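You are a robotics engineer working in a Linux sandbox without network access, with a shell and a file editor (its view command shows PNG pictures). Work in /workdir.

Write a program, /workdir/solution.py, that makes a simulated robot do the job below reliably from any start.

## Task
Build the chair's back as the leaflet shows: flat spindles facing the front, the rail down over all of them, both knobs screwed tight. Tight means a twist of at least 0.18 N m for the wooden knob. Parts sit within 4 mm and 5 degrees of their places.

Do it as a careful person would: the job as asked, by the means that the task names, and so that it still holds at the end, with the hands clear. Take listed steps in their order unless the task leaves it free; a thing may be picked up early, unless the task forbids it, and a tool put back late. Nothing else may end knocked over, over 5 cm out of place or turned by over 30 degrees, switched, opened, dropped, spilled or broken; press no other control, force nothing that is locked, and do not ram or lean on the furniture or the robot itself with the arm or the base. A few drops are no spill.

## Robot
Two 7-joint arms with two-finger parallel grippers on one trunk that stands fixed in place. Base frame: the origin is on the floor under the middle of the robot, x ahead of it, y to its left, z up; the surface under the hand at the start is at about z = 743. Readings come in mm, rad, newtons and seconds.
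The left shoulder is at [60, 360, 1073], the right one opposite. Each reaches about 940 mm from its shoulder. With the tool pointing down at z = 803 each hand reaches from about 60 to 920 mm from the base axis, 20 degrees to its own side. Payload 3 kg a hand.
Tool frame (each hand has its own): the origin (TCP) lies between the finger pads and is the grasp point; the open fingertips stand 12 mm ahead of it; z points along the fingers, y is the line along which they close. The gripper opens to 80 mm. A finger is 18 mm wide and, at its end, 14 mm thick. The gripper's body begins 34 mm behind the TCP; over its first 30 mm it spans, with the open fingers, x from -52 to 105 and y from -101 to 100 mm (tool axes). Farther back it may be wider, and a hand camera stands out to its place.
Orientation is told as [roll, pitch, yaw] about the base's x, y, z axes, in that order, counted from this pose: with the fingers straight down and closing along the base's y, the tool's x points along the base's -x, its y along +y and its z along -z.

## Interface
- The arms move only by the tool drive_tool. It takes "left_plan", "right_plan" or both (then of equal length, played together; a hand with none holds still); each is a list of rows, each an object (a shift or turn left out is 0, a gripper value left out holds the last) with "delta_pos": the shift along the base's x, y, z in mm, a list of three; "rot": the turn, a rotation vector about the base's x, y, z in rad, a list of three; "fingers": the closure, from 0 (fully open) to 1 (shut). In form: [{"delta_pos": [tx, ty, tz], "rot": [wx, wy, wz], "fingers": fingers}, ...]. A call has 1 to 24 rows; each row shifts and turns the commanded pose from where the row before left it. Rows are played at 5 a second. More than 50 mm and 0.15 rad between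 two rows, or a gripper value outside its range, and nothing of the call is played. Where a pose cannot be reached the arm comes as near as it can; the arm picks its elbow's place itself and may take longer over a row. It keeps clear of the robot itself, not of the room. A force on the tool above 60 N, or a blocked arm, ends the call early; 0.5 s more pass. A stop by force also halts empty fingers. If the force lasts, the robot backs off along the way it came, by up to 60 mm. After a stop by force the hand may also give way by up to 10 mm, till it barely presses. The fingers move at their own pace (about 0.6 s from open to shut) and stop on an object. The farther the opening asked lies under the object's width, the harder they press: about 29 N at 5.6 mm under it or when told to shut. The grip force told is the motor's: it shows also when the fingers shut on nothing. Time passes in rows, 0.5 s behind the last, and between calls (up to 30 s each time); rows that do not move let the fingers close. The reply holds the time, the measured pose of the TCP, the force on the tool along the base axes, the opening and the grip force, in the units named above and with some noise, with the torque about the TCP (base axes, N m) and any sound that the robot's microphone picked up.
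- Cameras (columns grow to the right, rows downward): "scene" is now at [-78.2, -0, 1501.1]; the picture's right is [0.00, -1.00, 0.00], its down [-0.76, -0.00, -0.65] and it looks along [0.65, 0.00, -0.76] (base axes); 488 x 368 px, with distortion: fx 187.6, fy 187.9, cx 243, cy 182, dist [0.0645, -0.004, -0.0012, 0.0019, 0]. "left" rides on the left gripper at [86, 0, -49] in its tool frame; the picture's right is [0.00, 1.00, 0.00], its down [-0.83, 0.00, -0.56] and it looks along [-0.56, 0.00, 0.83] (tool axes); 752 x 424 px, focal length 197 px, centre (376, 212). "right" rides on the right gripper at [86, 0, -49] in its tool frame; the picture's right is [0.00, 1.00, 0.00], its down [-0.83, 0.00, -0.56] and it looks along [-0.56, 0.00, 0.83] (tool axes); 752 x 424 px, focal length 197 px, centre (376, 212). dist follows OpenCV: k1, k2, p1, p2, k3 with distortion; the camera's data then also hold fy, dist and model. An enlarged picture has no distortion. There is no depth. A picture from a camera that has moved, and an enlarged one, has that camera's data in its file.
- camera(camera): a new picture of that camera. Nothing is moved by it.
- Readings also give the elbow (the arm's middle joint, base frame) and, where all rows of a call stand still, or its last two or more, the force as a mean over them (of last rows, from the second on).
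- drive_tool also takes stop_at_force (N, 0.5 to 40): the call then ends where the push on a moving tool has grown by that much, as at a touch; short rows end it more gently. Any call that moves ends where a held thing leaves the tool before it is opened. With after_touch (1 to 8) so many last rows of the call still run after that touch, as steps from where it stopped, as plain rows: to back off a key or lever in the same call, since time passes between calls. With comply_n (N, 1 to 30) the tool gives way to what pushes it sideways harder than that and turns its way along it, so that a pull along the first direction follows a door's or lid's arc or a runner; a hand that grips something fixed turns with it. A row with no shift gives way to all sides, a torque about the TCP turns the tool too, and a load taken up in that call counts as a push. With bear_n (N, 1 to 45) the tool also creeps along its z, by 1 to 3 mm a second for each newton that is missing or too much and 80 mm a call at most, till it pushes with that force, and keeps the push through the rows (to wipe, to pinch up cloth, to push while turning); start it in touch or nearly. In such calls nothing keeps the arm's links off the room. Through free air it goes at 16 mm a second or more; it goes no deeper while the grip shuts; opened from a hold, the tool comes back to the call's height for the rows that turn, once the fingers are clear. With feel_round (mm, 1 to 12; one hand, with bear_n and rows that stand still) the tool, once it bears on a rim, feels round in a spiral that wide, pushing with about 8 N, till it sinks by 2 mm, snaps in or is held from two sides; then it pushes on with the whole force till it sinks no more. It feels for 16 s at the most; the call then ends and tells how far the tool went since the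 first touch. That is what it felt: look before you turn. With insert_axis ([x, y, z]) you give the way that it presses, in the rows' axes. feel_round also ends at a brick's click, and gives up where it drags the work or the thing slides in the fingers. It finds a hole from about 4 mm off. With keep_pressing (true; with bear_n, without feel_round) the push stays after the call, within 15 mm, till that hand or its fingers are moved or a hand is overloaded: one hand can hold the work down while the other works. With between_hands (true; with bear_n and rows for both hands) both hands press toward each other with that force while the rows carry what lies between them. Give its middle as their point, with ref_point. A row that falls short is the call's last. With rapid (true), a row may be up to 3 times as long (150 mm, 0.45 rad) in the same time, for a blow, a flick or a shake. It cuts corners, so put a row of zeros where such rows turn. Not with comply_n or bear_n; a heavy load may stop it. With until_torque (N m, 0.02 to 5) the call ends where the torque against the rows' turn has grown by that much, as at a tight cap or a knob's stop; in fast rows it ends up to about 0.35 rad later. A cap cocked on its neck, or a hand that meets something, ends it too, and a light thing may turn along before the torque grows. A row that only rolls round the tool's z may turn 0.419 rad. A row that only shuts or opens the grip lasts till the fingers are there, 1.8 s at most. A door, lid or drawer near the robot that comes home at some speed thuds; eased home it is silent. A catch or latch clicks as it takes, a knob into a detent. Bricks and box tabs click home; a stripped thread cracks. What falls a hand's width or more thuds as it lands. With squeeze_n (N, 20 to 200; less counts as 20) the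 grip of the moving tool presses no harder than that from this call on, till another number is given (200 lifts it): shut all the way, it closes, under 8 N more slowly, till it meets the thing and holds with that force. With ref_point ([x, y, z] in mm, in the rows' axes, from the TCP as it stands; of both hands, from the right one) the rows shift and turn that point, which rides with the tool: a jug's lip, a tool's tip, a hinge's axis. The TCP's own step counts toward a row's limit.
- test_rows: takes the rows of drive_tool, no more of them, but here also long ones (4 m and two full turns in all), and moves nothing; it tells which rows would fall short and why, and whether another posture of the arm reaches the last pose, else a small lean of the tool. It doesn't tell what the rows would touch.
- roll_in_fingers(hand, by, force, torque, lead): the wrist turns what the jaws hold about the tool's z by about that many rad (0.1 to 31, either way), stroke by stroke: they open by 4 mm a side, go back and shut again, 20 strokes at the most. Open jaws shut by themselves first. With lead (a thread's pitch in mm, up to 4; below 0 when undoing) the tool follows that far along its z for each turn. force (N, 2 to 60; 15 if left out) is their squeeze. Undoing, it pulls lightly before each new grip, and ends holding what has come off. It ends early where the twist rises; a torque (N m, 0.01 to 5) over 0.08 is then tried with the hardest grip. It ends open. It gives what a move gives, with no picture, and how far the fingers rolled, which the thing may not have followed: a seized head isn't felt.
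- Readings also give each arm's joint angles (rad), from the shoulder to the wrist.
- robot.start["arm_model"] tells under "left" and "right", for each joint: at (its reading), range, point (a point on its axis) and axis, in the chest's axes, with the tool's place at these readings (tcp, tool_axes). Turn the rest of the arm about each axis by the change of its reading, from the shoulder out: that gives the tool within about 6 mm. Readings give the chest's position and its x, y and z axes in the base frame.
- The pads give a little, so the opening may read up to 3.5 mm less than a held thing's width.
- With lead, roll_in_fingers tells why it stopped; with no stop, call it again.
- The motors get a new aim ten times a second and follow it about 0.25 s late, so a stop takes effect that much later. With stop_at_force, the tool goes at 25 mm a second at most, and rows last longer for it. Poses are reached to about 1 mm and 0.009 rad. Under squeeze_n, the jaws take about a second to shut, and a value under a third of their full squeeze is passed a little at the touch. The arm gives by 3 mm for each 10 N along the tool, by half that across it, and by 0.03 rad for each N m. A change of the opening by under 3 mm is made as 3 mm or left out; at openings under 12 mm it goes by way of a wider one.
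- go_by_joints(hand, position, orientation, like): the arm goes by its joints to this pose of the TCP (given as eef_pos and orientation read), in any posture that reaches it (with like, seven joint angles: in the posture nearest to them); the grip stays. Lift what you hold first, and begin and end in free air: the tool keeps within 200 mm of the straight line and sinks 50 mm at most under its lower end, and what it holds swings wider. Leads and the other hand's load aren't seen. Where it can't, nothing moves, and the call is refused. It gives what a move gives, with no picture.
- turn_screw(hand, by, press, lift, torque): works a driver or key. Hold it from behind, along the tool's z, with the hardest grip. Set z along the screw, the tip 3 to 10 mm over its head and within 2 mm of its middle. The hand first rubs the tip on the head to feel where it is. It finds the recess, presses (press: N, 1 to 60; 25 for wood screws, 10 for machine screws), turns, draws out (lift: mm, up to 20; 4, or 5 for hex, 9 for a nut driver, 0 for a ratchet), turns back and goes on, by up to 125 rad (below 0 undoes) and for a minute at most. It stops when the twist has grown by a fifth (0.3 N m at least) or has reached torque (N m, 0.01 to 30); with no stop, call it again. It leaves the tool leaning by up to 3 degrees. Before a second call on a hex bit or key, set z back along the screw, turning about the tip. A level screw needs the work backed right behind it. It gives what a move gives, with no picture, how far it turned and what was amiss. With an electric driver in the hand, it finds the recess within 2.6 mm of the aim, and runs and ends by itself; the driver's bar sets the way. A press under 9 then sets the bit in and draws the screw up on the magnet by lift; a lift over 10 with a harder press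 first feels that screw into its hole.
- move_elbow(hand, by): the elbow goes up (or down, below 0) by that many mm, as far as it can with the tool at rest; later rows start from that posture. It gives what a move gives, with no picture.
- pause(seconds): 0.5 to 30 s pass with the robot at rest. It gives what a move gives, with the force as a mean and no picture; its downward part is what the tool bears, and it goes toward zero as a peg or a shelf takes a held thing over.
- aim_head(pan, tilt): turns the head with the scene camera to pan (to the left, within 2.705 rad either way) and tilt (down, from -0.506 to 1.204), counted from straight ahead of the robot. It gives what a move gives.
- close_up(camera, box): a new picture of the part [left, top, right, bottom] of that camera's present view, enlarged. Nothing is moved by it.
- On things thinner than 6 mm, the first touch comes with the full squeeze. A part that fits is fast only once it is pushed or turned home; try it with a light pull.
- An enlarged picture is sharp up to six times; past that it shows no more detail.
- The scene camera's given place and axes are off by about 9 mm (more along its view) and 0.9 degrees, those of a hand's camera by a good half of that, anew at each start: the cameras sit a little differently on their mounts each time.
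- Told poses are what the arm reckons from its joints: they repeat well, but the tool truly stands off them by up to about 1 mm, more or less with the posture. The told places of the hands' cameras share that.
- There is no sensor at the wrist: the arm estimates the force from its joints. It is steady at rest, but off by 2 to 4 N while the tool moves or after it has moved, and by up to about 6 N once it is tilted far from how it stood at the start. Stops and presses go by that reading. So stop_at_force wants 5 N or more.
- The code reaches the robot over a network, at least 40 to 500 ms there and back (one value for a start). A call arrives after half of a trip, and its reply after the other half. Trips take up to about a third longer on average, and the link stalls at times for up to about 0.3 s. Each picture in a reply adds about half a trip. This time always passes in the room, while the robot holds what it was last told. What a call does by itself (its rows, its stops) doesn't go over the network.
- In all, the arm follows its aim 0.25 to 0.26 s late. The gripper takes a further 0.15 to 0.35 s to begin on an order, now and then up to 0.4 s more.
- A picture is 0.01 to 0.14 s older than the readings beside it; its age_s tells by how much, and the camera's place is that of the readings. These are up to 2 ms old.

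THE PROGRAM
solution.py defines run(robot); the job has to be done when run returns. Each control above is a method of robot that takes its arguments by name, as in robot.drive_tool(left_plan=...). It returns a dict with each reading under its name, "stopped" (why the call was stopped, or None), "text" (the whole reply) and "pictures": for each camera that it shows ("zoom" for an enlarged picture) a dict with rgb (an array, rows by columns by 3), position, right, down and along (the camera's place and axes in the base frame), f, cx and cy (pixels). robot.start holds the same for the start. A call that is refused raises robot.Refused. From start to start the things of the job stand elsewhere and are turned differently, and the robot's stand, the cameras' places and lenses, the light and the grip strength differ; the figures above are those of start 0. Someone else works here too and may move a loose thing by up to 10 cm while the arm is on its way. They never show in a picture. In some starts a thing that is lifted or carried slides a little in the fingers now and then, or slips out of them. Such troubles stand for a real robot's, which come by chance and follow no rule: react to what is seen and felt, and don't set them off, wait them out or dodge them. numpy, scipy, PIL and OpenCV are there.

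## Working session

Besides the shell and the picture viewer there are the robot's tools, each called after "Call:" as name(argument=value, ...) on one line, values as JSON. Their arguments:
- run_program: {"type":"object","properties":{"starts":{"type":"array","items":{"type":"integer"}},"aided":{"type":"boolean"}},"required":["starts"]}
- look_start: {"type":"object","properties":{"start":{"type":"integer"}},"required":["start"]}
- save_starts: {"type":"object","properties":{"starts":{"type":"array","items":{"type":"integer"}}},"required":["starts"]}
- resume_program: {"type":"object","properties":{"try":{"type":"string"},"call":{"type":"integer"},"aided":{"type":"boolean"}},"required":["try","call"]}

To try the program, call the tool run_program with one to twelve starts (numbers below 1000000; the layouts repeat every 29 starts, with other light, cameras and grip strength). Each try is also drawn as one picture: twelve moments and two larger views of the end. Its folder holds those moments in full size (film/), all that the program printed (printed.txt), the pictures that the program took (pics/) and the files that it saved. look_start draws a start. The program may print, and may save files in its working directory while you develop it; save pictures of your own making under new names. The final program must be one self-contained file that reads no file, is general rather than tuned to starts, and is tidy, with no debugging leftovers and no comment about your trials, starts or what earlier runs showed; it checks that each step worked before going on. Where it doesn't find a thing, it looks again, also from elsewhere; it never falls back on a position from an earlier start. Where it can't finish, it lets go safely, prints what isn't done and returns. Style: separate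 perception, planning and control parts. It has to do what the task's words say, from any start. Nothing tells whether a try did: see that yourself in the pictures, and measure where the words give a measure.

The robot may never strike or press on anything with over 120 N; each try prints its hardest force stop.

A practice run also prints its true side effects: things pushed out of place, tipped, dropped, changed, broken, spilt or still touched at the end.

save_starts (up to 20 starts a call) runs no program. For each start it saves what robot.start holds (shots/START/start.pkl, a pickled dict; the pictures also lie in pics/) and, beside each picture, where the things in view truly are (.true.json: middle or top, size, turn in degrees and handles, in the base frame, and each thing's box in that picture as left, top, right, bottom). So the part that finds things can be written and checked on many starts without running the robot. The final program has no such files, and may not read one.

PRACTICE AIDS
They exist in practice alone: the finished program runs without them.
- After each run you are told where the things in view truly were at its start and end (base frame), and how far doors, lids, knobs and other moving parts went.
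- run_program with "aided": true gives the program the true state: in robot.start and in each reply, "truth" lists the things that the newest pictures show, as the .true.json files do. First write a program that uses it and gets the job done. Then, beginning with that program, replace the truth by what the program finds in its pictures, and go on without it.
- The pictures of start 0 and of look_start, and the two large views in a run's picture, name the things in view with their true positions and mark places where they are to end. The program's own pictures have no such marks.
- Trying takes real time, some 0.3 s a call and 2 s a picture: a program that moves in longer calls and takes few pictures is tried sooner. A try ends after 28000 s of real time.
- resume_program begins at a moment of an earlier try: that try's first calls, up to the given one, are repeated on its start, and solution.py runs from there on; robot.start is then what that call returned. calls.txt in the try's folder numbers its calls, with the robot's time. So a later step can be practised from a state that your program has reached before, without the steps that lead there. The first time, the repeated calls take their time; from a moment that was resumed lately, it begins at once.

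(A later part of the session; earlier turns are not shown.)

```bash
cd /workdir && cat src/d4_plan.py
```

```text
@dataclass
class Grasp:
    """The pose of a thing in the tool's frame, its width there, and the opening to come and go with.
    `swing` is how the thing turns, in its own frame, if the fingers shut on it at a slant."""
    grip: np.ndarray
    width: float
    opening: float
    cost: float
    swing: np.ndarray

    @classmethod
    def of(cls, thing, tool, room, cost, swing=np.eye(4)):
        grip = inverse(tool) @ thing.pose
        width = width_between_pads(thing.kind, grip)
        return cls(grip, width, width + room, cost, swing)

    def tool_at(self, pose):
        return pose @ inverse(self.grip)

    def tool_to_take(self, thing):
        return self.tool_at(thing.pose @ self.swing)


def rail_grasps(rail):
    centre = carry(rail.pose, RAIL_HEIGHT / 2 * EZ) + 5 * EZ
    return [Grasp.of(rail, tool_pose(centre, bearing(rail.pose[:3, 0]) + flip, pitch), 24, 3 * abs(pitch))
            for flip in (0, np.pi) for pitch in (0, 0.15, -0.15, 0.3, -0.3)]


def upright_grasps(thing):
    """Grasps on a knob, or on a spindle's tenon. A paddle's yaw shows best from a little off its edge."""
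    centre = carry(thing.pose, (KNOB_GRIP if thing.kind == "knob" else 177) * EZ)
    return [Grasp.of(thing, tool_pose(centre, bearing(thing.pose[:3, 0]) + spin, pitch), 21,
                     2.5 * abs(pitch) + (thing.kind == "flat") * (0.1 * np.cos(spin) ** 40 + 1.2 * np.sin(spin) ** 8))
            for spin in World.SPINS for pitch in (0, 0.28, -0.28, 0.55, -0.55)]


def lying_grasps(thing):
    """Grasps across a knob or a spindle that lies, at several spots along it, with the fingertips at the floor."""
    spots = {"knob": [(16, 0)], "round": [(58, 0), (20, 0.7), (115, 0), (145, 0.3), (168, 0.7)],
             "flat": [(48, 0), (20, 0.7), (63, 0.3), (78, 0.8), (112, 0.8), (145, 1.2), (168, 0.5)]}[thing.kind]
    floor, grasps = thing.points[:, 2].min(), []
    for (along, cost), flip, pitch in itertools.product(spots, (0, np.pi), 0.155 * np.arange(-6, 7)):
        attitude = tool_pose(np.zeros(3), bearing(thing.pose[:3, 2]) + flip, pitch)
        centre = carry(thing.pose, along * EZ)
        centre[2] = max(centre[2], floor - 0.5 - carry(attitude, [(-7, 0, 12), (7, 0, 12)])[:, 2].min())
        grasps.append(Grasp.of(thing, shift(centre) @ attitude, 12, cost + 1.5 * abs(pitch)))
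        for slant in (0.7, -0.7) * (along in (20, 168)):
            swing = inverse(thing.pose) @ upright(centre, slant) @ shift(-centre) @ thing.pose
            grasps.append(Grasp.of(thing, shift(centre) @ attitude, 28, cost + 1.5 * abs(pitch) + 1.5, swing))
    return grasps


def grasps_of(thing):
    """The ways to take a thing from above as it now stands or lies."""
    ways = rail_grasps if thing.kind == "rail" else upright_grasps if thing.pose[2, 2] > 0.9 else lying_grasps
    body = Obstacles(thing.shape.boxes, -np.inf)
    return [grasp for grasp in ways(thing) if body.clearance(moved_balls(inverse(grasp.grip), PALM_BALLS)) > 3]


def width_between_pads(kind, grip):
    """How far the fingers stay apart when they shut on a thing that has this pose in the tool's frame."""
    if kind in ("rail", "knob"):
        return 30.0 if kind == "knob" else float(np.abs(grip[1, 1:3]) @ (RAIL_WIDTH, RAIL_HEIGHT))
    along = inverse(grip)[2, 3] + np.array([-7, 0, 7])
    across = abs(grip[1, 0]) > 0.7
    profile = ROUND_PROFILE if kind == "round" else [(60, 5.8), (126, 16.2 if across else 5.3), (154, 5.8), (155, 4.5)]
    return 2 * float(np.interp(along, *np.array(profile).T).max())


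def rise_over(thing):
    """How far above its grasp the hand waits to look at a thing."""
    if thing.state != "loose":
        return 50.0
    return {"rail": 170.0, "knob": 65.0}.get(thing.kind, 120.0)


def calibration_poses(centre):
    """Pairs of poses from which the hands' cameras see a point with their tools turned in different ways."""
    def pose(side, yaw, pitch, roll, height, back):
        y = centre[1] + 200 * side
        position = np.array([np.clip(centre[0] - back, 360, 600 if side * y > 20 else 480), y, height])
        heading = -side * min(-side * bearing(centre - position), 1.6)
        return tool_pose(position, heading + side * yaw, pitch, side * roll)

    ways = [(0, -0.25, 0, 1150, 100), (1.0, 0, 0, 1090, 100), (0, 0.5, 0, 1120, 40), (-1.2, 0, 0, 1090, 0),
            (-0.4, 0.1, 0.5, 1130, 60)]
    return [{name: pose(side, *way) for name, side in SIDE.items()} for way in ways]


@dataclass
class Transfer:
    """A plan to take a thing and bring it somewhere with one hand."""
    arm: object
    thing: Thing
    grasp: Grasp
    target: Target
    cost: float


class Planner:
    """Chooses hands, grasps, places and paths for the world as it stands."""

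    MAST = box((-200, -70, 0), (-40, 70, 1560), 30)
    MEETING_POINT = np.array([480.0, 0.0, 1110.0])
    GREATEST_TILT = 1.0

    def __init__(self, world, arms):
        self.world, self.arms = world, arms
        self.fixed = [self.MAST] + [rod(85, -330, 90, arm.kinematics.shoulder) for arm in arms.values()]
        self.routers, self.efforts, self.sequels = {}, {}, {}

    def router(self, arm, opening, without):
        key = (arm.name, round(opening), id(without))
        if key not in self.routers:
            obstacles = Obstacles(self.world.boxes([without]) + self.fixed, self.world.table)
            self.routers[key] = Router(arm.kinematics, obstacles, opening)
        return self.routers[key]

    def route(self, arm, goal, opening, alone=True):
        """Poses for rows that take an arm and its load past the things and, if it moves alone, the other arm."""
        boxes = self.world.boxes([arm.held]) + self.fixed + alone * self.arms[OTHER[arm.name]].boxes()
        load = moved_balls(arm.grip, arm.held.shape.balls) if arm.held else None
        router = Router(arm.kinematics, Obstacles(boxes, self.world.table), opening, load)
        return router.route(arm.aim, arm.joints, goal, 16.0) or router.route(arm.aim, arm.joints, goal, 6.0)

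    def crowding(self, arm, router, pose, state):
        """A quick cost for a tool pose: how close things are, how far the hand is twisted, and past failures."""
        key = (id(router), state, *np.rint(pose[:3] * (50, 50, 50, 0.5)).ravel())
        if key not in self.efforts:
            self.efforts[key] = np.inf
            if arm.kinematics.might_reach(pose) and tilt_of(pose @ FINGERS_DOWN) < self.GREATEST_TILT:
                gap = min(router.hand_clearance(raised(pose, 12 * (state == "loose") + rise)) for rise in (0, 20, 45))
                heading = yaw_and_lean(pose @ FINGERS_DOWN)[0] - bearing(pose[:3, 3] - arm.kinematics.shoulder)
                across = max(0.0, -SIDE[arm.name] * pose[1, 3]) / 300
                misses = sum(np.less(gap_between(pose, missed), (25, 0.3)).all() for missed in arm.missed)
                if gap >= 2:
                    self.efforts[key] = max(0.0, 11 - gap) / 5 + 0.06 * wrap(heading - 0.6) ** 2 + across + 1.5 * misses
        return self.efforts[key]

    def transfers(self, thing, targets, stand_in=None, holds=None):
        """Yields the ways to bring a thing to one of the targets, the best first.

        `targets` is a list, or a function that gives one for an arm and a grasp. `stand_in` is the thing
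        as it would lie later. `holds` are arms, each with a grasp, that may count as holding it already."""
        source = stand_in or thing
        holds = holds or [(arm, arm.grasp) for arm in self.arms.values() if arm.held is source]
        queue, order = [], itertools.count()
        for arm, grasp in holds or itertools.product(self.arms.values(), grasps_of(source)):
            router = self.router(arm, grasp.opening, thing)
            cost = 0 if holds else self.crowding(arm, router, grasp.tool_to_take(source), source.state)
            heapq.heappush(queue, (cost + grasp.cost, next(order), "reach the thing", arm, grasp, None))
        while queue and queue[0][0] < np.inf:
            cost, _, check, arm, grasp, target = heapq.heappop(queue)
            router = self.router(arm, grasp.opening, thing)
            take = grasp.tool_to_take(source)
            if check == "reach the thing":
                cost += 0 if holds else 2 * router.strain_above(take, rise_over(source))
                heapq.heappush(queue, (cost, next(order), "room at the target", arm, grasp, None))
            elif check == "room at the target":
                for target in targets(arm, grasp) if callable(targets) else targets:
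                    put = grasp.tool_at(target.pose)
                    extra = target.cost + self.crowding(arm, router, put, target.state)
                    extra += 0.1 * (1 - put[:3, 0] @ take[:3, 0])
                    heapq.heappush(queue, (cost + extra, next(order), "reach the target", arm, grasp, target))
            elif check == "reach the target":
                cost += 2 * router.strain_above(grasp.tool_at(target.pose), target.hover)
                heapq.heappush(queue, (cost, next(order), None, arm, grasp, target))
            else:
                yield Transfer(arm, thing, grasp, target, cost)

    def sequels_for(self, spindle, taker):
        """For each hold on a spindle's tenon, the best transfer of the spindle into a hole."""
        if (id(spindle), taker.name) not in self.sequels:
            targets = self.world.places_for(spindle) + self.world.stands_for(spindle)
            grasps = [grasp for grasp in grasps_of(Thing(spindle.kind, np.eye(4)))
                      if np.isclose(grasp.grip[1, 0], (0.5, 1.0)).any()]
            self.sequels[id(spindle), taker.name] = list(filter(None, (
                next(self.transfers(spindle, targets, holds=[(taker, grasp)]), None) for grasp in grasps)))
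        return self.sequels[id(spindle), taker.name]

    def meetings(self, spindle, giver, grasp):
        """Poses in the air at which the other hand can take over, by its tenon, a spindle held by its shaft."""
        taker, giving = self.arms[OTHER[giver.name]], inverse(grasp.grip)
        hand = Obstacles(moved_boxes(giving, hand_boxes(grasp.opening) + [CAMERA_BOX]), -np.inf)
        targets = []
        for sequel, spin in itertools.product(self.sequels_for(spindle, taker), (0, np.pi)):
            hold = replace(sequel.grasp, grip=sequel.grasp.grip @ turn(spin * EZ))
            router, taking = self.router(taker, hold.opening, spindle), inverse(hold.grip)
            if hand.clearance(moved_balls(taking, router.body)) < 30 or giving[:3, 2] @ taking[:3, 2] > 0.35:
                continue
            across, up = unit(SIDE[taker.name] * (giving - taking)[:3, 2]), -unit((giving + taking)[:3, 2])
            pair = shift((giving + taking)[:3, 3] / 2)
            pair[:3, :3] = np.c_[np.cross(across, up), across, up]
            for yaw in (0, 0.4, -0.4):
                pose = upright(self.MEETING_POINT, yaw) @ inverse(pair)
                cost = sequel.cost + abs(yaw) + self.crowding(taker, router, pose @ taking, "held")
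                targets.append(Target(self.world.seat, inverse(self.world.seat.pose) @ pose, "held",
                                      cost=cost + 2 * router.strain(pose @ taking), next_hold=hold))
        return targets

    def direct(self, thing, stand_in=None):
        """The best transfer of a part to its place or, for a spindle that is not upright, to the other hand."""
        source = stand_in or thing
        if thing.kind in SPINDLES and source.state != "standing" and not any(
                arm.held is source and arm.grip[2, 2] < -0.7 for arm in self.arms.values()):
            return next(self.transfers(thing, partial(self.meetings, thing), stand_in), None)
        return next(self.transfers(thing, self.world.places_for(thing), stand_in), None)

    def by_way_of(self, thing, targets):
        """The best transfer to one of some stopovers from which the thing can then go on."""
        found, tried = [], set()
        for first in self.transfers(thing, targets):
            if len(found) >= 5 or len(tried) >= 40:
                break
            if id(first.target) not in tried:
                tried.add(id(first.target))
                second = self.direct(thing, Thing(thing.kind, first.target.pose, first.target.state))
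                if second:
                    found.append(replace(first, cost=first.cost + second.cost))
        return min(found, key=lambda transfer: transfer.cost, default=None)

    def next_transfer(self, things):
        """The next transfer toward getting one of some like parts to its place; None if there is none."""
        options = [transfer for transfer in map(self.direct, things) if transfer]
        for thing, stopovers in itertools.product(things, (self.world.stands_for, self.world.rests_for)):
            if not any(transfer.cost < 5 for transfer in options):
                options += filter(None, [self.by_way_of(thing, stopovers(thing))])
        return min(options, key=lambda transfer: transfer.cost - 3 * (transfer.thing.base in (None, self.world.seat)),
                   default=None)

    def setting_aside(self, thing):
        """A transfer of a held thing to any place where it is safe; None if there is none."""
        return next(self.transfers(thing, self.world.stands_for(thing) + self.world.rests_for(thing)), None)

    def screwing(self, knob):
        """The arm, the middle pose of the tool and the half sweep for turning a knob; None if neither reaches."""
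        centre = carry(knob.pose, KNOB_GRIP * EZ)
        for pitch, sweep in ((0, 1.9), (0, 1.2), (0.15, 0.9), (0.3, 0.8), (0.5, 0.7), (0.7, 0.55), (0.85, 0.4)):
            options = []
            for arm in self.arms.values():
                router = self.router(arm, 50, knob)
                heading = bearing(centre - arm.kinematics.shoulder) + 0.7 * (pitch == 0)
                poses = [tool_pose(centre, heading + share * sweep, pitch) for share in (0, -1, 1, -0.5, 0.5)]
                cost = max(self.crowding(arm, router, pose, "loose") for pose in poses)
                if cost < np.inf:
                    options.append((cost + 2 * max(router.strain_above(pose, 45) for pose in poses), arm, poses[0]))
            cost, arm, pose = min(options, key=lambda option: option[0], default=(np.inf, None, None))
            if cost < np.inf:
                return arm, pose, sweep
        return None
```

```bash
cd /workdir && cat src/e1_rig.py src/e2_hands.py src/f_job.py
```

```text
# ======================================================================================
# Control
# ======================================================================================


class Trouble(Exception):
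    """A step did not come out as planned; the job looks again and tries anew."""


class Arm:
    """What is known of one arm: its readings, the pose it was told, and what it holds."""

    def __init__(self, name, start):
        self.name = name
        chest = shift(start["chest position"])
        chest[:3, :3] = Rotation.from_matrix(np.array(start["chest axes"]).T).as_matrix()
        self.kinematics = Kinematics(start["arm_model"][name], chest)
        self.held, self.grasp = None, None
        self.missed = []
        self.read(start)
        self.aim = self.pose

    def read(self, reply):
        attitude = Rotation.from_euler("xyz", reply[f"{self.name}_orientation"]).as_rotvec()
        self.pose = shift(reply[f"{self.name}_eef_pos"]) @ turn(attitude) @ FINGERS_DOWN
        self.joints = np.array(reply[f"{self.name}_joint angles"], float)
        self.opening = reply[f"{self.name}_opening"]
        self.force = np.array(reply[f"{self.name}_wrist_force"], float)
        self.torque = np.array(reply[f"{self.name}_torque"], float)
        if self.held is not None:
            self.held.pose = self.pose @ self.grip

    def hold(self, thing, grasp):
        self.held, self.grasp = thing, replace(grasp, cost=0.0)
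        thing.pose, thing.state, thing.base, thing.place = self.pose @ self.grip, "held", None, None

    @property
    def grip(self):
        return self.grasp.grip

    @property
    def position(self):
        return self.pose[:3, 3]

    def boxes(self):
        """Rounded boxes around the forearm, the hand and its camera."""
        balls = [(shift(ball[:3]), np.zeros(3), ball[3]) for ball in self.kinematics.balls(self.joints)]
        return balls + moved_boxes(self.pose, hand_boxes(self.opening) + [CAMERA_BOX])


class Rig:
    """The robot's controls and cameras, in terms of poses and views."""

    MAX_ROWS, MAX_ZOOM = 24, 6.0

    def __init__(self, robot):
        self.robot = robot
        self.arms = {name: Arm(name, robot.start) for name in HANDS}
        self.lenses = robot.start["pictures"]
        self.seats = {name: inverse(self.arms[name].pose) @ told_pose(self.lenses[name]) for name in HANDS}
        self.mounts = {name: np.eye(4) for name in self.lenses}

    def call(self, control, **arguments):
        try:
            reply = getattr(self.robot, control)(**arguments)
        except self.robot.Refused as refusal:
            raise Trouble(f"{control} was refused: {refusal}") from None
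        for arm in self.arms.values():
            if f"{arm.name}_eef_pos" in reply:
                arm.read(reply)
        return reply

    def drive(self, paths, openings=None, **options):
        """Plays a list of tool poses for each arm in `paths`; gives why it stopped, or None."""
        count = max(len(poses) for poses in paths.values())
        for first in range(0, count, self.MAX_ROWS):
            plans, aims = {}, {}
            for arm, poses in paths.items():
                rows, aim = [], arm.aim
                for i in range(first, min(count, first + self.MAX_ROWS)):
                    pose = poses[min(i, len(poses) - 1)]
                    rows.append({"delta_pos": (pose[:3, 3] - aim[:3, 3]).tolist(),
                                 "rot": rotvec_of(pose @ inverse(aim)).tolist()})
                    aim = pose
                if openings and arm in openings:
                    rows[0]["fingers"] = float(np.clip(1 - openings[arm] / 80, 0, 1))
                plans[f"{arm.name}_plan"], aims[arm] = rows, aim
            stopped = self.call("drive_tool", **plans, **options)["stopped"]
            for arm, aim in aims.items():
                distance, angle = gap_between(aim, arm.pose)
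                yielded = stopped or "bear_n" in options or "comply_n" in options
                arm.aim = arm.pose if yielded or distance > 6 or angle > 0.05 else aim
            if stopped:
                return stopped
        return None

    def camera_at(self, name):
        lens = self.lenses[name]
        told = self.arms[name].pose @ self.seats[name] if name in HANDS else told_pose(lens)
        return View(name, told, lens["f"], (lens["cx"], lens["cy"]), lens["rgb"], self.mounts[name])

    def photograph(self, name, points, margin=10.0, tiles=1):
        """A view of the given points and `margin` mm around them, as sharp as so many pictures allow."""
        camera = self.camera_at(name)
        points = np.reshape(points, (-1, 3))
        pixels = camera.project(points)
        border = (1.3 * margin * camera.focal / np.maximum(camera.depth(points), 40.0))[:, None]
        return self.photograph_box(name, (pixels - border).min(0), (pixels + border).max(0), tiles)

    def photograph_box(self, name, low, high, tiles):
        size = np.array(self.lenses[name]["rgb"].shape[1::-1], float)
        low = np.clip(low, 0, size - 1)
        high = np.clip(high, low + 1, size)

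        def zoom_of(grid):
            return max(1.0, min(self.MAX_ZOOM, *(size / ((high - low) / grid + 4))))

        grids = [np.array(g) for g in itertools.product(range(1, tiles + 1), repeat=2) if g[0] * g[1] <= tiles]
        grid = max(grids, key=lambda g: zoom_of(g) * 0.9 ** g.prod())
        tile = np.minimum(np.ceil(size / zoom_of(grid)), size)
        span = np.minimum(np.maximum(high - low, tile), size)
        first = np.clip((low + high - span) / 2, 0, size - span)
        pictures = []
        for index in itertools.product(*map(range, grid)):
            corner = np.floor(first + np.array(index) * (span - tile) / np.maximum(grid - 1, 1))
            part = [int(n) for n in (*corner, *(corner + tile))]
            pictures.append(self.call("close_up", camera=name, box=part)["pictures"]["zoom"])
        blinds = [part for arm in self.arms.values()
                  for part in (moved_boxes(arm.pose, hand_boxes(arm.opening)) if arm.name == name else arm.boxes())]
        return View(name, told_pose(pictures[-1]), *stitch(pictures), self.mounts[name], blinds)


class Hands:
    """The skills of the two hands: going, taking, handing over, putting and screwing."""

    IDLE = mirrored(420, 600, 1230, -1.1, 0.4)

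    def __init__(self, rig, world, eyes):
        self.rig, self.world, self.eyes = rig, world, eyes

    def other(self, arm):
        return self.rig.arms[OTHER[arm.name]]

    def play(self, paths, openings=None, **options):
        """Drives the arms and makes sure that they still hold what they held; gives why it stopped, or None."""
        stopped = self.rig.drive(paths, openings, **options)
        for arm in self.rig.arms.values():
            if arm.held and arm.opening < 3:
                lost, arm.held = arm.held, None
                self.world.forget(lost)
                raise Trouble(f"the {NAMES[lost.kind]} has slipped out of the {arm.name} hand")
        return stopped

    def slide(self, arm, goal, **options):
        return self.play({arm: path_through(arm.aim, [], goal)}, **options)

    def set_fingers(self, arm, opening):
        self.play({arm: [arm.aim]}, {arm: opening})

    def go(self, goals, opening=None):
        """Takes one arm, or both at once, to goals on paths that touch nothing."""
        planner = Planner(self.world, self.rig.arms)
        paths = {arm: planner.route(arm, goal, max(opening or 0, arm.opening), len(goals) == 1)
                 for arm, goal in goals.items()}
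        if not all(paths.values()):
            raise Trouble("there is no free path")
        stopped = self.play(paths, {arm: opening for arm in goals if opening and not arm.held})
        if stopped or any(np.greater(gap_between(arm.pose, goal), (6, 0.05)).any() for arm, goal in goals.items()):
            raise Trouble(f"a move fell short ({stopped or 'out of reach'})")

    def rest(self, arm):
        """Takes an empty hand out of the way, to where its camera looks at the chair from the side."""
        if np.greater(gap_between(arm.aim, self.IDLE[arm.name]), (10, 0.1)).any():
            self.go({arm: self.IDLE[arm.name]}, 80)

    def close_on(self, arm, thing, grasp, back):
        """Goes in to a grasp from the offset `back`, shuts the fingers, and checks that the thing is between them."""
        goal = grasp.tool_to_take(thing)
        start, near = shift(back) @ goal, shift(32 * unit(back)) @ goal
        stopped = self.play({arm: path_through(arm.aim, [], start) + path_through(start, [], near)})
        if not stopped:
            self.slide(arm, goal, stop_at_force=10)
        if gap_between(arm.pose, goal)[0] < 4:
            self.set_fingers(arm, 0)
            if max(4, grasp.width - 6) < arm.opening < grasp.width + 4:
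                arm.hold(thing, grasp)
                return
            self.set_fingers(arm, grasp.opening)
        self.slide(arm, start)
        raise Trouble(f"the {arm.name} hand has missed the {NAMES[thing.kind]}")

    def take(self, arm, thing, grasp):
        """Picks a thing up, unless a close look shows it in its place, or so far off that it needs a new plan."""
        self.rest(self.other(arm))
        expected = replace(thing)
        self.go({arm: raised(grasp.tool_to_take(thing), rise_over(thing))}, grasp.opening)
        if not self.eyes.look_at(arm, thing):
            raise Trouble(f"the {NAMES[thing.kind]} is not where it was")
        if self.world.sits_right(thing):
            thing.state = "fitted"
        elif thing.kind == expected.kind and np.less(gap_between(thing.pose, expected.pose), (8, 0.25)).all():
            self.close_on(arm, thing, grasp, rise_over(thing) * EZ)
            self.slide(arm, raised(arm.aim, 45))

    def hand_over(self, giver, target):
        """Passes a spindle to the other hand, which takes it by the tenon."""
        taker, spindle, hold = self.other(giver), giver.held, target.next_hold
        self.rest(taker)
        self.go({giver: giver.grasp.tool_at(target.pose)})
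        self.eyes.locate_in_hand(giver, [self.rig.photograph(name, spindle.points, 30) for name in HANDS])
        self.go({taker: hold.tool_at(spindle.pose @ shift(55 * EZ))}, hold.opening)
        if not self.eyes.locate_in_hand(giver, [self.rig.photograph(name, spindle.points, 20) for name in HANDS]):
            raise Trouble("the spindle does not show in the hand")
        self.close_on(taker, spindle, hold, 55 * spindle.pose[:3, 2])
        giver.held = None
        self.set_fingers(giver, 45)
        self.slide(giver, giver.aim @ shift(-60 * EZ))

    def lower(self, arm, target):
        """Lowers a held thing from where it hovers until it bears; tells whether it has found its way down."""
        thing, goal = arm.held, arm.grasp.tool_at(target.pose)
        enough = goal[2, 3] + {"rail": 5.0, "knob": 3.0}.get(thing.kind, 14.0)
        self.slide(arm, raised(goal, target.depth + 7))
        goal = shift((target.pose - thing.pose)[:3, 3] * (1, 1, 0)) @ goal
        self.play({arm: path_through(arm.aim, [goal[:3, 3] + (target.depth + 4) * EZ], raised(goal, -4))}, stop_at_force=12)
        if arm.position[2] > enough and thing.kind not in SPINDLES and target.state != "loose":
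            self.play({arm: [arm.aim] * 3}, bear_n=8, feel_round=3, insert_axis=[0.0, 0.0, -1.0])
        return arm.position[2] < enough

    def put(self, arm, target):
        """Brings a held thing to its target, lets go of it there, and looks whether it stays.

        If it has slid far in the fingers, it is kept for a new plan."""
        thing, planned = arm.held, arm.grasp.tool_at(target.pose)
        self.rest(self.other(arm))
        for attempt in range(4):
            hover = raised(arm.grasp.tool_at(target.pose), target.hover)
            self.go({arm: hover})
            if not self.eyes.line_up(arm, target, attempt > 0):
                raise Trouble(f"the {NAMES[thing.kind]} or its place does not show")
            goal = arm.grasp.tool_at(target.pose)
            if np.greater(gap_between(goal, planned), (12, 0.12)).any():
                return
            if np.less(gap_between(raised(goal, target.hover), hover), (5, 0.06)).all():
                if self.lower(arm, target):
                    break
                self.slide(arm, raised(arm.aim, hover[2, 3] - arm.aim[2, 3]), stop_at_force=30)
        else:
            raise Trouble(f"the {NAMES[thing.kind]} does not go down")
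        arm.held = None
        thing.pose, thing.state, thing.base, thing.place = target.pose, target.state, target.base, target.place
        self.set_fingers(arm, arm.grasp.opening)
        self.slide(arm, raised(arm.aim, rise_over(thing)))
        if not self.eyes.look_at(arm, thing):
            raise Trouble(f"the {NAMES[thing.kind]} has not stayed where it was put")
        if thing.state == "fitted" and not self.world.sits_right(thing):
            thing.state = "standing"

    def stroke(self, arm, middle, sweep):
        """Turns a knob clockwise once, the last bit slowly; gives the twist that the hand held at the end."""
        def turned_by(angles):
            return [upright(middle[:3, 3], angle) @ shift(-middle[:3, 3]) @ middle for angle in angles]

        step = 0.38 if tilt_of(middle @ FINGERS_DOWN) < 0.1 else 0.14
        now = bearing((arm.aim @ inverse(middle))[:3, 0])
        self.play({arm: turned_by(np.r_[np.arange(now, sweep, step)[1:], sweep])}, rapid=step > 0.15)
        self.set_fingers(arm, 0)
        gripped = arm.opening > 24
        angles = np.r_[np.arange(sweep, 0.24 - sweep, -step)[1:], np.linspace(0.24 - sweep, -sweep, 7)]
        self.play({arm: [raised(pose, -THREAD_PITCH) for pose in turned_by(angles)]}, rapid=step > 0.15)
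        loaded = arm.torque[2]
        self.set_fingers(arm, 42)
        if not gripped:
            raise Trouble("the knob is not between the fingers")
        return loaded - arm.torque[2]

    def screw(self, arm, knob, middle, sweep):
        """Turns a knob down its thread, stroke by stroke, until it holds against the twist that counts as tight."""
        self.rest(self.other(arm))
        self.go({arm: raised(middle, 45)}, 42)
        if not self.eyes.look_at(arm, knob):
            raise Trouble("the knob is not on its stud")
        middle = shift(carry(knob.pose, KNOB_GRIP * EZ) - middle[:3, 3]) @ middle
        travel = knob.pose[2, 3] - self.world.seat.pose[2, 3] - KNOB_SEAT
        self.slide(arm, middle, stop_at_force=10)
        twists = []
        for advance in np.arange(0, travel + 4 * THREAD_PITCH, THREAD_PITCH * sweep / np.pi):
            twists.append(self.stroke(arm, raised(middle, -min(advance, travel)), sweep))
            if advance > travel - THREAD_PITCH and len(twists) >= 3 and np.mean(twists[-3:]) > TIGHT_TWIST:
                break
        self.slide(arm, raised(middle, 45))
        knob.pose, knob.state = raised(knob.pose, -travel), "tight"
        if np.mean(twists[-4:]) < TIGHT_TWIST / 2 or not self.eyes.look_at(arm, knob) or not self.world.sits_right(knob):
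            knob.state = "fitted"
            raise Trouble("the knob has not come tight")
# ======================================================================================
# The job
# ======================================================================================


class Job:
    """Does the leaflet's steps in their order, one move of one part at a time."""

    LOOKOUTS = [mirrored(440, 320, 1250, 0.0), mirrored(640, 420, 1240, -0.5), mirrored(520, 170, 1240, 0.9)]
    MOST_STEPS, MOST_TROUBLES = 120, 20

    def __init__(self, robot):
        self.rig, self.world = Rig(robot), World()
        self.arms = self.rig.arms
        self.eyes = Eyes(self.rig, self.world)
        self.hands = Hands(self.rig, self.world, self.eyes)
        self.unsure = True

    def go_both(self, poses):
        self.hands.go({self.arms[name]: pose for name, pose in poses.items()}, 80)

    def find_bearings(self):
        """Finds the seat, and calibrates the cameras on it from several sides."""
        for lookout in self.LOOKOUTS:
            self.go_both(lookout)
            views = self.eyes.overview(["scene", *HANDS], 1)
            seat = find_seat(views, TABLE_HEIGHT)
            if seat:
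                break
        else:
            raise Trouble("the seat does not show")
        for poses in calibration_poses(seat.pose[:3, 3]):
            self.go_both(poses)
            views += [self.rig.photograph(name, carry(seat.pose, HOLES), 30) for name in HANDS]
        self.go_both(Hands.IDLE)
        if not self.eyes.calibrate(seat, views):
            raise Trouble("the views of the seat do not agree")

    def look_around(self):
        """Takes stock of the table, from more places as long as a part is missing.

        A hand that holds a part stays where it is, low over the table; then only the seat is looked for."""
        empty = [name for name, arm in self.arms.items() if not arm.held]
        for name in empty:
            self.hands.rest(self.arms[name])
        views = self.eyes.overview(["scene", *empty])
        self.unsure = not self.eyes.follow_seat(views)
        for lookout in self.LOOKOUTS * (len(empty) == len(HANDS)):
            self.go_both(lookout)
            views += self.eyes.overview(HANDS)
            self.unsure = not self.eyes.follow_seat(views)
            if not self.unsure:
                self.eyes.take_stock(views)
                if not self.world.missing():
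                    break
        if self.unsure:
            raise Trouble("the seat does not show")

    def advance(self, kind):
        """Does the next move toward getting a part of this kind to its place."""
        held = [arm.held for arm in self.arms.values() if arm.held]
        things = held or self.world.every(kind, "loose", "standing")
        if not things:
            raise Trouble(f"a {NAMES[kind]} does not show")
        planner = Planner(self.world, self.arms)
        transfer = planner.next_transfer(things) or held and planner.setting_aside(held[0])
        if not transfer:
            raise Trouble(f"there is no way to move the {NAMES[things[0].kind]}")
        arm, grasp, target = transfer.arm, transfer.grasp, transfer.target
        pose = grasp.tool_at(target.pose) if held else grasp.tool_to_take(transfer.thing)
        try:
            if not held:
                self.hands.take(arm, transfer.thing, grasp)
            elif target.next_hold:
                self.hands.hand_over(arm, target)
            else:
                self.hands.put(arm, target)
        except Trouble:
            arm.missed.append(pose)
            raise

    def tighten(self, knob):
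        plan = Planner(self.world, self.arms).screwing(knob)
        if not plan:
            raise Trouble("neither hand can turn the knob")
        self.hands.screw(plan[0], knob, *plan[1:])

    def step(self):
        """Does what is next; tells whether anything was left to do."""
        if self.world.seat is None:
            self.find_bearings()
        elif self.unsure:
            self.look_around()
        elif self.world.every("knob", "fitted"):
            self.tighten(self.world.every("knob", "fitted")[0])
        elif self.world.next_kind():
            self.advance(self.world.next_kind())
        else:
            self.look_around()
            return bool(self.world.next_kind())
        return True

    def build(self):
        troubles = []
        for _ in range(self.MOST_STEPS):
            try:
                if not self.step():
                    return
            except Trouble as trouble:
                print(f"Looking again: {trouble}.")
                self.unsure = True
                troubles.append(str(trouble))
                if len(troubles) > self.MOST_TROUBLES or troubles[-4:] == troubles[-1:] * 4:
                    return


def run(robot):
    Job(robot).build()
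```

```bash
cd /workdir && cat dev/hooks.py dev/mk.py dev/lg.sh dev/ds.py dev/f2.py dev/par.sh dev/ed.py dev/v.py dev/vs.py; ls
```

```text
_S=dict(n=0,t=0,log=None,k=0)
def _log(*a):
    if not _S['log']: _S['log']=open('log.txt','w')
    print('%d %.0fs'%(_S['n'],_S['t']),*a,file=_S['log'],flush=True)
def _wrap(cls,name):
    def deco(f):
        old=getattr(cls,name); setattr(cls,name,lambda self,*a,**k:f(self,lambda:old(self,*a,**k),*a,**k))
    return deco
def _save(tag,o):
    _S['k']+=1; n='%s_%03d_%d.pk'%(tag,_S['n'],_S['k']); open(n,'wb').write(_dumps(o)); return n
@_wrap(Rig,'call')
def _(self,go,control,**k):
    _S['n']+=1; r=go(); _S['t']=r.get('clock',_S['t']); _S['r']=r
    if control!='close_up':
        o={x:y for x,y in k.items() if 'plan' not in x}; h=[x for x in HANDS if x+'_plan' in k or k.get('hand')==x]
        ex=[l for l in r['text'].split('\n') if l and not l.startswith(('left_','right_','clock','chest','head','left joints','right joints'))]
        if o or r['stopped'] or ex or any(len(k.get(x+'_plan',''))==1 and 'fingers' in k[x+'_plan'][0] for x in h):
            _log('     .',*[x[:4] for x in o],*[('%s%s z%.1f o%s F%s T%s'%(x[0],_tp(self.arms[x].pose),self.arms[x].position[2],r[x+'_opening'],[round(f) for f in r[x+'_wrist_force']],r[x+'_torque'][2])).replace(', ',',') for x in h],' '.join(ex)[:150])
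    return r
@_wrap(Eyes,'locate')
def _(self,go,thing,views,*a):
    n=_save('loc',(thing,views,self.world)) if len(views)<3 else 'OV'; P=thing.pose; r=go(); _log('   locate',thing.kind,r,'%.2f/%d'%_S['fit'],_dd(P,thing.pose),n); return r
@_wrap(Eyes,'locate_in_hand')
def _(self,go,arm,views):
    n=_save('hand',(arm.held,views,self.world,arm.pose)); P=arm.held.pose; r=go(); _log('   inhand',arm.held.kind,r,'%.2f/%d'%_S['fit'],_dd(P,arm.held.pose),len(views),n); return r
@_wrap(Eyes,'take_stock')
def _(self,go,views):
    n=_save('stock',(None,views,self.world)); t=time.process_time(); r=go(); _log('   stock',r,'missing',self.world.missing(),' '.join(t.kind[:2]+t.state[0]+str(t.place if t.place is not None else '') for t in self.world.things),n,'%.0fcpu'%(time.process_time()-t))
    _log('   ',*[t.kind[:2]+_pp(t.pose) for t in self.world.things if t.state=='loose']); return r
@_wrap(Eyes,'calibrate')
def _(self,go,seat,views):
    n=_save('cal',(seat,views,self.world)); r=go(); _log('   calibrate',r,_S.get('cal'),_pp(seat.pose),n); return r
_best,_cal=best,calibrate
def best(f):
    r=_best(f); _S['fit']=(r.match,r.count); return r
def calibrate(seat,s):
    r=_cal(seat,s); _S['cal']=(len(s),round(r[1],2)); return r
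@_wrap(Hands,'take')
def _(self,go,arm,thing,grasp): _log('TAKE',arm.name,thing.kind,thing.state,thing.base and thing.base.kind,thing.place,_tp(grasp.tool_to_take(thing)),'at %.0f w %.1f'%(inverse(grasp.grip)[2,3],grasp.width)); return go()
@_wrap(Hands,'put')
def _(self,go,arm,target):
    t=arm.held; _log('PUT',arm.name,t.kind,target.state,target.place,_tp(arm.grasp.tool_at(target.pose)),'%.1f'%arm.grasp.tool_at(target.pose)[2,3]); r=go(); _log('   ->',t.state,_pp(t.pose)); return r
@_wrap(Hands,'hand_over')
def _(self,go,arm,target): _log('HANDOVER',arm.name,_tp(arm.grasp.tool_at(target.pose)),_tp(target.next_hold.tool_at(target.pose))); return go()
@_wrap(Hands,'screw')
def _(self,go,arm,knob,middle,sweep): _log('SCREW',arm.name,_tp(middle),sweep); return go()
@_wrap(Hands,'stroke')
def _(self,go,arm,middle,sweep): r=go(); _log('   twist %.2f z%.1f'%(r,middle[2,3])); return r
@_wrap(Eyes,'locate_stud')
def _(self,go,place,views):
    P=self.world.seat.pose; n=_save('stud',(Thing('stud',P@shift(POSTS[place])),views,self.world)); r=go(); _log('   stud',r,'%.2f/%d'%_S['fit'],_dd(P,self.world.seat.pose),n); return r
@_wrap(Eyes,'follow_seat')
def _(self,go,views):
    P=self.world.seat.pose; r=go(); _log('   follow',r,'%.2f/%d'%_S['fit'],_dd(P,self.world.seat.pose)); return r
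@_wrap(Eyes,'is_there')
def _(self,go,thing,views):
    r=go()
    if _S['fit'][0]<0.55: _log('   there',thing.kind,thing.place,r,'%.2f/%d'%_S['fit'])
    return r
@_wrap(Hands,'lower')
def _(self,go,arm,target):
    r=go(); _log('   lower',arm.held.kind,r,_dd(target.pose,arm.held.pose)); return r
@_wrap(Hands,'go')
def _(self,go,goals,*a):
    try: return go()
    except Trouble:
        for arm,g in goals.items(): _log('   go failed',arm.name,_tp(g),'at',_tp(arm.pose),arm.joints.round(2).tolist())
        raise
    finally:
        for arm in goals:
            if abs(arm.joints[2])>1.0: _log('   elbow',arm.name,arm.joints.round(2).tolist(),_S['r'].get(arm.name+'_elbow'))
@_wrap(Job,'step')
def _(self,go):
    r,self.rig.robot=self.rig.robot,None; L=self.rig.lenses; self.rig.lenses={k:{**v,'rgb':0*v['rgb']} for k,v in L.items()}
    open('state_%03d.pk'%_S['n'],'wb').write(zlib.compress(_dumps(self))); self.rig.robot=r
    try: return go()
    except Trouble as t: _log('TROUBLE',t); raise
def run(robot):
    t0=time.time()
    if _STATE:
        job=_loads(zlib.decompress(base64.b64decode(_STATE))); job.rig.robot=robot; _S['n']=_CALL
    else: job=Job(robot)
    try: (globals().get('_test') or Job.build)(job)
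    except Exception: _log(traceback.format_exc()); print(traceback.format_exc()[-400:])
    _log('END',' '.join(t.kind[:2]+t.state[0] for t in job.world.things),'real %.0f cpu %.0f'%(time.time()-t0,time.process_time()))
"""mk.py final | mk.py dev [run call] [testfile]"""
import sys,glob,base64
s=''.join(open(f).read().rstrip('\n')+'\n\n\n' for f in sorted(glob.glob('/workdir/src/*.py'))).rstrip('\n')+'\n'
a=sys.argv[1:]
if a[0]=='dev':
    s+=open('/workdir/dev/pk.py').read()+open('/workdir/dev/hooks.py').read()
    if a[-1].endswith('.py'): s+=open(a.pop()).read()
    if len(a)>2: s+='_STATE=%r\n_CALL=%d\n'%(base64.b64encode(open('/workdir/runs/%s/state_%03d.pk'%(a[1],int(a[2])),'rb').read()),int(a[2]))
    else: s+='_STATE=None\n'
compile(s,'s','exec'); open('/workdir/solution.py','w').write(s); print(len(s.split('\n')),'lines')
#!/bin/bash
# lg.sh run from to [grep -v pattern]
d=$(ls -d /workdir/runs/$1 /workdir/runs/*_start$1 2>/dev/null | tail -1)
awk -v a=${2:-0} -v b=${3:-9999} '$1>=a && $1<=b' $d/log.txt | grep -Ev "${4:-zzz}" | sed -E 's/(left|right) joints allow[^]]*]//; s/ +/ /g; s/, /,/g; s/[a-z]+_[0-9]+_([0-9]+).pk/#\1/; s/^([0-9]+) [0-9]+s/\1/' | cut -c1-190
import sys,glob,pickle,time
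for f in sorted(glob.glob('/workdir/src/*.py')): exec(compile(open(f).read(),f,'exec'))
np.set_printoptions(suppress=True,precision=2,linewidth=200)
RUNS={int(d.split('start')[1]):d for d in glob.glob('/workdir/runs/01[01]_start*')}
def load(s,n,mount=np.eye(4)):
    d=pickle.load(open((RUNS[s] if s in RUNS else s)+'/'+n+'.pkl','rb'))
    cam=d.get('camera') or ('scene' if 'scene' in n else 'left' if ('left' in n or n[:4] in('rail','knob')) else 'right')
    bl=d['blinds']
    if 'camera' not in d:
        F=d['told']@turn(0.596*EX); F[:3,3]=0
        bl=[box(carry(inverse(F),p).min(0),carry(inverse(F),p).max(0),0,F) for p in bl]
    v=View(cam,d['told'],d['focal'],d['centre'],cv2.imdecode(d['jpg'],1),mount[cam] if isinstance(mount,dict) else d.get('mount',mount),bl); v.d=d
    return v
def truth(s): return pickle.load(open(RUNS[s]+'/truth.pkl','rb'))
def hcat(ims):
    h=max(i.shape[0] for i in ims)
    return np.hstack([np.pad(i,((0,h-i.shape[0]),(0,2),(0,0))) for i in ims])
def vcat(ims):
    w=max(i.shape[1] for i in ims)
    return np.vstack([np.pad(i,((0,2),(0,w-i.shape[1]),(0,0))) for i in ims])
def show(im,n='a',w=None):
    if w and im.shape[1]>w: im=cv2.resize(im,None,fx=w/im.shape[1],fy=w/im.shape[1],interpolation=cv2.INTER_AREA)
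    cv2.imwrite(f'/workdir/view/{n}.png',im[...,::-1] if im.ndim==3 else im)
def fitw(im,w): return cv2.resize(im,None,fx=w/im.shape[1],fy=w/im.shape[1],interpolation=cv2.INTER_AREA)
def grey(a,lo,hi): return np.repeat((np.clip((np.nan_to_num(a)-lo)/(hi-lo),0,1)*255).astype(np.uint8)[...,None],3,-1)
def start(i): return pickle.load(open(f'/workdir/shots/{i}/start.pkl','rb'))
def true_things(tr):
    out=[]; leaf=None
    for x in tr:
        c=np.array(x['centre'],float); yaw=np.radians(x['yaw']); z0=x['foot_top_z'][0]; n=x['name']
        if n=='chair seat': out.append(Thing('seat',upright([*c[:2],z0+34],yaw)@shift(0,149.5,0)))
        elif n=='top rail': out.append(Thing('rail',upright([*c[:2],z0],yaw)@shift(0,27,0)))
        elif n=='wooden knob': out.append(Thing('knob',upright([*c[:2],z0],0)))
        elif n=='spindle block': out.append(Thing('block',upright([*c[:2],z0+35],yaw+(np.pi/2 if x['size'][0]<100 else 0))))
        elif 'spindle' in n:
            if x['tilt']<20: out.append(Thing(n.split()[0],upright([*c[:2],z0],yaw),'standing'))
            else: out.append(Thing(n.split()[0],upright(c,yaw)@turn(np.pi/2*EX)@shift(0,0,-94.5)))
        elif n=='leaflet': leaf=box(-np.array(x['size'])/2,np.array(x['size'])/2,0,upright(c,yaw))
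    return out,leaf
def topview(th,leaf=None,sc=0.5,im=None,col=None):
    if im is None: im=np.full((int(1000*sc),int(1400*sc),3),255,np.uint8)
    px=lambda P:np.int32(np.c_[(700-P[:,1])*sc,(1150-P[:,0])*sc]*16)
    for t in th:
        for p in t.pieces(): cv2.polylines(im,[cv2.convexHull(px(p))],True,col or ((200,0,0) if t.state=='loose' and t.kind in('flat','round') else (0,0,0)),1,cv2.LINE_AA,4)
    if leaf: cv2.polylines(im,[cv2.convexHull(px(carry(leaf[0],corners(-leaf[1],leaf[1]))))],True,(0,0,200),1,cv2.LINE_AA,4)
    for s in (1,-1): cv2.polylines(im,[px(ring(800,0,90)+(60,360*s,0))],True,(0,160,0),1,cv2.LINE_AA,4)
    return im

def draw(v,things,others=(),sc=1):
    im=np.ascontiguousarray(np.clip(v.rgb,0,255).astype(np.uint8))
    if sc!=1: im=cv2.resize(im,None,fx=sc,fy=sc,interpolation=cv2.INTER_CUBIC if sc>1 else cv2.INTER_AREA)
    for t in things:
        o=outline_of(t,v,others)
        if not o: continue
        off,cl=o.nearest_edges(3.5*o.tolerance()); ok=(cl>.22)&(abs(off)<1.3*o.tolerance())
        for p,k in zip((v.project(o.points)+.5)*sc-.5,ok): cv2.circle(im,tuple(int(x*16) for x in p),14,(0,255,0) if k else (255,0,255),-1,cv2.LINE_AA,4)
    return im if v.camera=='scene' else np.ascontiguousarray(im[::-1,::-1])
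def boxfit(im,w,h):
    k=min(w/im.shape[1],h/im.shape[0]); return cv2.resize(im,None,fx=k,fy=k,interpolation=cv2.INTER_AREA)
def sheet(ims,cols,n='a'): show(vcat([hcat(ims[i:i+cols]) for i in range(0,len(ims),cols)]),n)
def pp(T): return np.r_[T[:3,3],np.degrees(yaw_and_lean(T)[0]),np.degrees(tilt_of(T))]
def rect(v,o,ex,ey,xs,ys):
    X,Y=np.meshgrid(xs,ys); return np.clip(read_at(v.rgb,v.project(o+X[...,None]*ex+Y[...,None]*ey)),0,255).astype(np.uint8)
def gridded(v,o,ex,ey,xr,yr,st,g=10,gamma=1):
    xs=np.arange(xr[0],xr[1],st); ys=np.arange(yr[1],yr[0],-st)
    im=np.ascontiguousarray((255*(rect(v,o,ex,ey,xs,ys)/255)**gamma).astype(np.uint8)); ov=im.copy()
    X=range(int(np.ceil(xr[0]/g))*g,int(xr[1]),g); Y=range(int(np.ceil(yr[0]/g))*g,int(yr[1]),g)
    for x in X: ov[:,min(len(xs)-1,int(round((x-xr[0])/st)))]=(0,255,0)
    for y in Y: ov[min(len(ys)-1,int(round((yr[1]-y)/st)))]=(0,255,0)
    im=cv2.addWeighted(im,.75,ov,.25,0)
    for x in X: cv2.putText(im,str(x),(int((x-xr[0])/st),10),0,.35,(255,255,0))
    for y in Y: cv2.putText(im,str(y),(0,int((yr[1]-y)/st)),0,.35,(255,255,0))
    return im
exec(open('/workdir/dev/pk.py').read())
def rdir(r): return (glob.glob('/workdir/runs/'+r) or sorted(glob.glob('/workdir/runs/*_start'+r)))[-1]
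def pk(r,n): return _loads(open(glob.glob(rdir(r)+'/*_*_'+str(n)+'.pk')[0] if not str(n).endswith('pk') else rdir(r)+'/'+n,'rb').read())
def state(r,n): return _loads(zlib.decompress(open(rdir(r)+'/state_%03d.pk'%n,'rb').read()))
exec(open('/workdir/dev/ds.py').read())
import os; sys.path.insert(0,'dev'); from lay import things
def world_of(i,flip=0):
    th,leaf=true_things(things(i)); w=World(); w.things=th; w.seat=w.every('seat')[0]; w.clutter=[]
    if leaf:
        F,h,_=leaf; w.clutter=[(F@shift(0,0,hh/2-h[2]),np.array([h[0]-d,h[1]-d,hh/2]),0) for d,hh in ((0,70),(25,150),(55,280))]
    sp=[t for t in th if t.state=='standing']
    if not w.every('block'):
        r=w.every('round'); th.append(Thing('block',upright(r[3].pose[:3,3]+25*EZ,bearing(r[3].middle-r[0].middle))))
    b=w.every('block')[0]
    for t in sp: t.base=b; t.place=int(round(carry(inverse(b.pose),t.middle)[0]/48))+3
    for t in w.every('flat','loose'):
        t.pose=resting('flat',WAYS_UP['flat'][i%29==24],(*t.middle[:2],w.table),0); t.pose=resting('flat',WAYS_UP['flat'][i%29==24],(*t.middle[:2],w.table),np.radians([x for x in things(i) if x['tilt']>20][0]['yaw'])-np.pi/2*(i%29!=24)+flip*np.pi-bearing(t.pose[:3,2]))
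    return w
C={}
_f=Router.is_free
def is_free(self,*a):
    r=_f(self,*a); C['free' if r else 'blk']=C.get('free' if r else 'blk',0)+1; C['R']=self; return r
Router.is_free=is_free
_g=Kinematics.follow
def follow(self,*a):
    r=_g(self,*a); C['fol']=C.get('fol',0)+(r is not None); return r
Kinematics.follow=follow
def desc(T): y,l=yaw_and_lean(T@FINGERS_DOWN); return str(np.r_[T[:3,3],np.degrees([y,*l])].round().astype(int))
def move(pl,arm,goal,op,log):
    C.clear(); p=pl.route(arm,goal,op)
    if p is None:
        R=C.pop('R',None)
        if os.environ.get('V'): log.append('\n   '+str((arm.name,bool(arm.held),dict(C),desc(arm.aim),desc(goal),str(arm.joints),R and str(np.r_[R.hand_clearance(arm.aim),R.hand_clearance(goal)])))+'\n')
    if p is None: log.append('NOROUTE'); arm.joints=(pl.router(arm,op,None).postures(goal) or [arm.joints])[0]
    else: arm.joints=arm.kinematics.follow(p,arm.joints)[-1]
    arm.aim=arm.pose=goal

IDLE=Hands.IDLE
if __name__=='__main__':
  for i in map(int,sys.argv[2:]):
    w=world_of(i,int(sys.argv[1])); arms={h:Arm(h,start(i)) for h in HANDS}; log=[]; t0=time.time()
    def clear(arm):
        o=arms[OTHER[arm.name]]
        if gap_between(o.aim,IDLE[o.name])[0]>1: move(Planner(w,arms),o,IDLE[o.name],80,log)
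    for kind in ('flat','round','rail','knob'):
        n=0
        while w.every(kind,'loose','standing','held'):
            pl=Planner(w,arms); c=w.every(kind,'held') or w.every(kind,'loose','standing'); t=pl.next_transfer(c); n+=1
            if not t or n>16:
                log.append(kind.upper()+'!!'); x=c[0]; g=w.places_for(x)[0]; x.pose,x.state,x.base,x.place=g.pose,g.state,g.base,g.place
                for a in arms.values(): a.held=None
                continue
            x=t.thing; take=t.grasp.tool_to_take(x); a=t.arm; g=t.target; clear(a)
            if x.state!='held':
                if t.cost>1.5 or x.state=='loose' or g.state!='fitted': log.append('%s%s%s%s>%s%s:%.1f'%(kind[:2],'%d_%d'%(n,inverse(t.grasp.grip)[2,3]) if x.state=='loose' and kind=='flat' else '',t.arm.name[0].upper(),'p%.0f'%(10*tilt_of(take@FINGERS_DOWN)) if tilt_of(take@FINGERS_DOWN)>.1 else '',g.state[0] if g.state!='fitted' else '',g.place if g.place is not None else '',t.cost))
                move(pl,a,raised(take,rise_over(x)),t.grasp.opening,log); a.held,a.grasp=x,replace(t.grasp,cost=0); a.aim=a.pose=raised(take,45); x.state,x.base,x.place='held',None,None; x.pose=raised(x.pose@t.grasp.swing,45)
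            elif g.state=='held':
                b=arms[OTHER[a.name]]; move(pl,a,t.grasp.tool_at(g.pose),t.grasp.width,log); x.pose=g.pose; a.opening=12
                move(pl,b,g.next_hold.tool_at(g.pose@shift(50*EZ)),30,log); b.held,b.grasp=x,replace(g.next_hold,cost=0); a.held=None; b.aim=b.pose=g.next_hold.tool_at(g.pose); a.aim=a.pose=a.aim@shift(-50*EZ)
                if os.environ.get('V'): log.append('\n meet '+desc(a.aim)+str(a.joints)+desc(b.aim)+str(b.joints)+'\n')
            else:
                move(pl,a,raised(t.grasp.tool_at(g.pose),g.hover),t.grasp.width,log); a.held=None; a.aim=a.pose=raised(t.grasp.tool_at(g.pose),50)
                if g.state=='standing': log.append('s%d'%g.place)
                x.pose,x.state,x.base,x.place=g.pose,g.state,g.base,g.place
    for k in w.every('knob'):
        r=Planner(w,arms).screwing(k); log.append('sc%s%.1f'%(r[0].name[0].upper(),r[2]) if r else 'SCREW!!')
    print(i,'%.0fs'%(time.time()-t0),*log,flush=True)
#!/bin/bash
# par.sh script firstargs -- runs on even/odd layouts
export OMP_NUM_THREADS=1 OPENBLAS_NUM_THREADS=1
timeout 560 python3 "$@" $(seq 0 2 28) > /tmp/a.txt 2>&1 & timeout 560 python3 "$@" $(seq 1 2 28) > /tmp/b.txt 2>&1; wait; cat /tmp/a.txt /tmp/b.txt | sort -n -s
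def sub(f,a,b,n=1):
    f='/workdir/'+f if '/' in f else __import__('glob').glob('/workdir/src/'+f+'*')[0]
    s=open(f).read(); assert a in s,(f,a); assert n!=1 or s.count(a)==1,('many',f,a); open(f,'w').write(s.replace(a,b))
# v.py run k... : redo the fits of saved looks and draw them
exec(open('/workdir/dev/ds.py').read())
def redo(r,k):
    d=pk(r,k); th,vs,w=d[:3]
    f=best(fit(th,vs,play_in_hand(th,d[3],s),w.things) for s in (2,7)) if len(d)>3 else refit(th,vs,[t for t in w.things if t is not th])
    return f,th,vs,w
def crop(v,t,others,W,H,m=25):
    im=draw(v,[t],others,2); p=v.project(t.points)*2
    if v.camera!='scene': p=np.array(im.shape[1::-1])-p
    lo=np.clip(p.min(0)-m*2,0,np.array(im.shape[1::-1])-10).astype(int); hi=np.maximum(p.max(0)+m*2,lo+10).astype(int); return boxfit(im[lo[1]:hi[1],lo[0]:hi[0]],W,H)
if __name__=='__main__':
    import os; ims=[]; r=None
    for k in sys.argv[1:]:
        if r is None or ':' in k: r=k.strip(':'); continue
        f,th,vs,w=redo(r,k); print(r,k,f.thing.kind,round(f.match,2),f.count,_dd(th.pose,f.thing.pose))
        ims+=[crop(v,f.thing,[t for t in w.things if t is not th],*eval(os.environ.get('S','600,700,60'))) for v in vs]
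    sheet(ims,int(os.environ.get('C',6)))
# vs.py run k : redo take_stock and draw
__name__='x'
exec(open('/workdir/dev/v.py').read())
_,vs,w=pk(sys.argv[1],sys.argv[2]); print(_pp(w.seat.pose)); t=time.time(); r=Eyes(None,w).take_stock(vs); print(r,round(time.time()-t),w.missing(),*[t.kind[:2]+t.state[0]+(_pp(t.pose) if t.state=='loose' else str(t.place)) for t in w.things])
sel=[int(x) for x in sys.argv[3:]] or range(min(len(vs),6))
sheet([boxfit(draw(vs[i],w.things,w.things),800,560) for i in sel],2)
dev
pics
runs
shots
solution.py
src
start0
view
```

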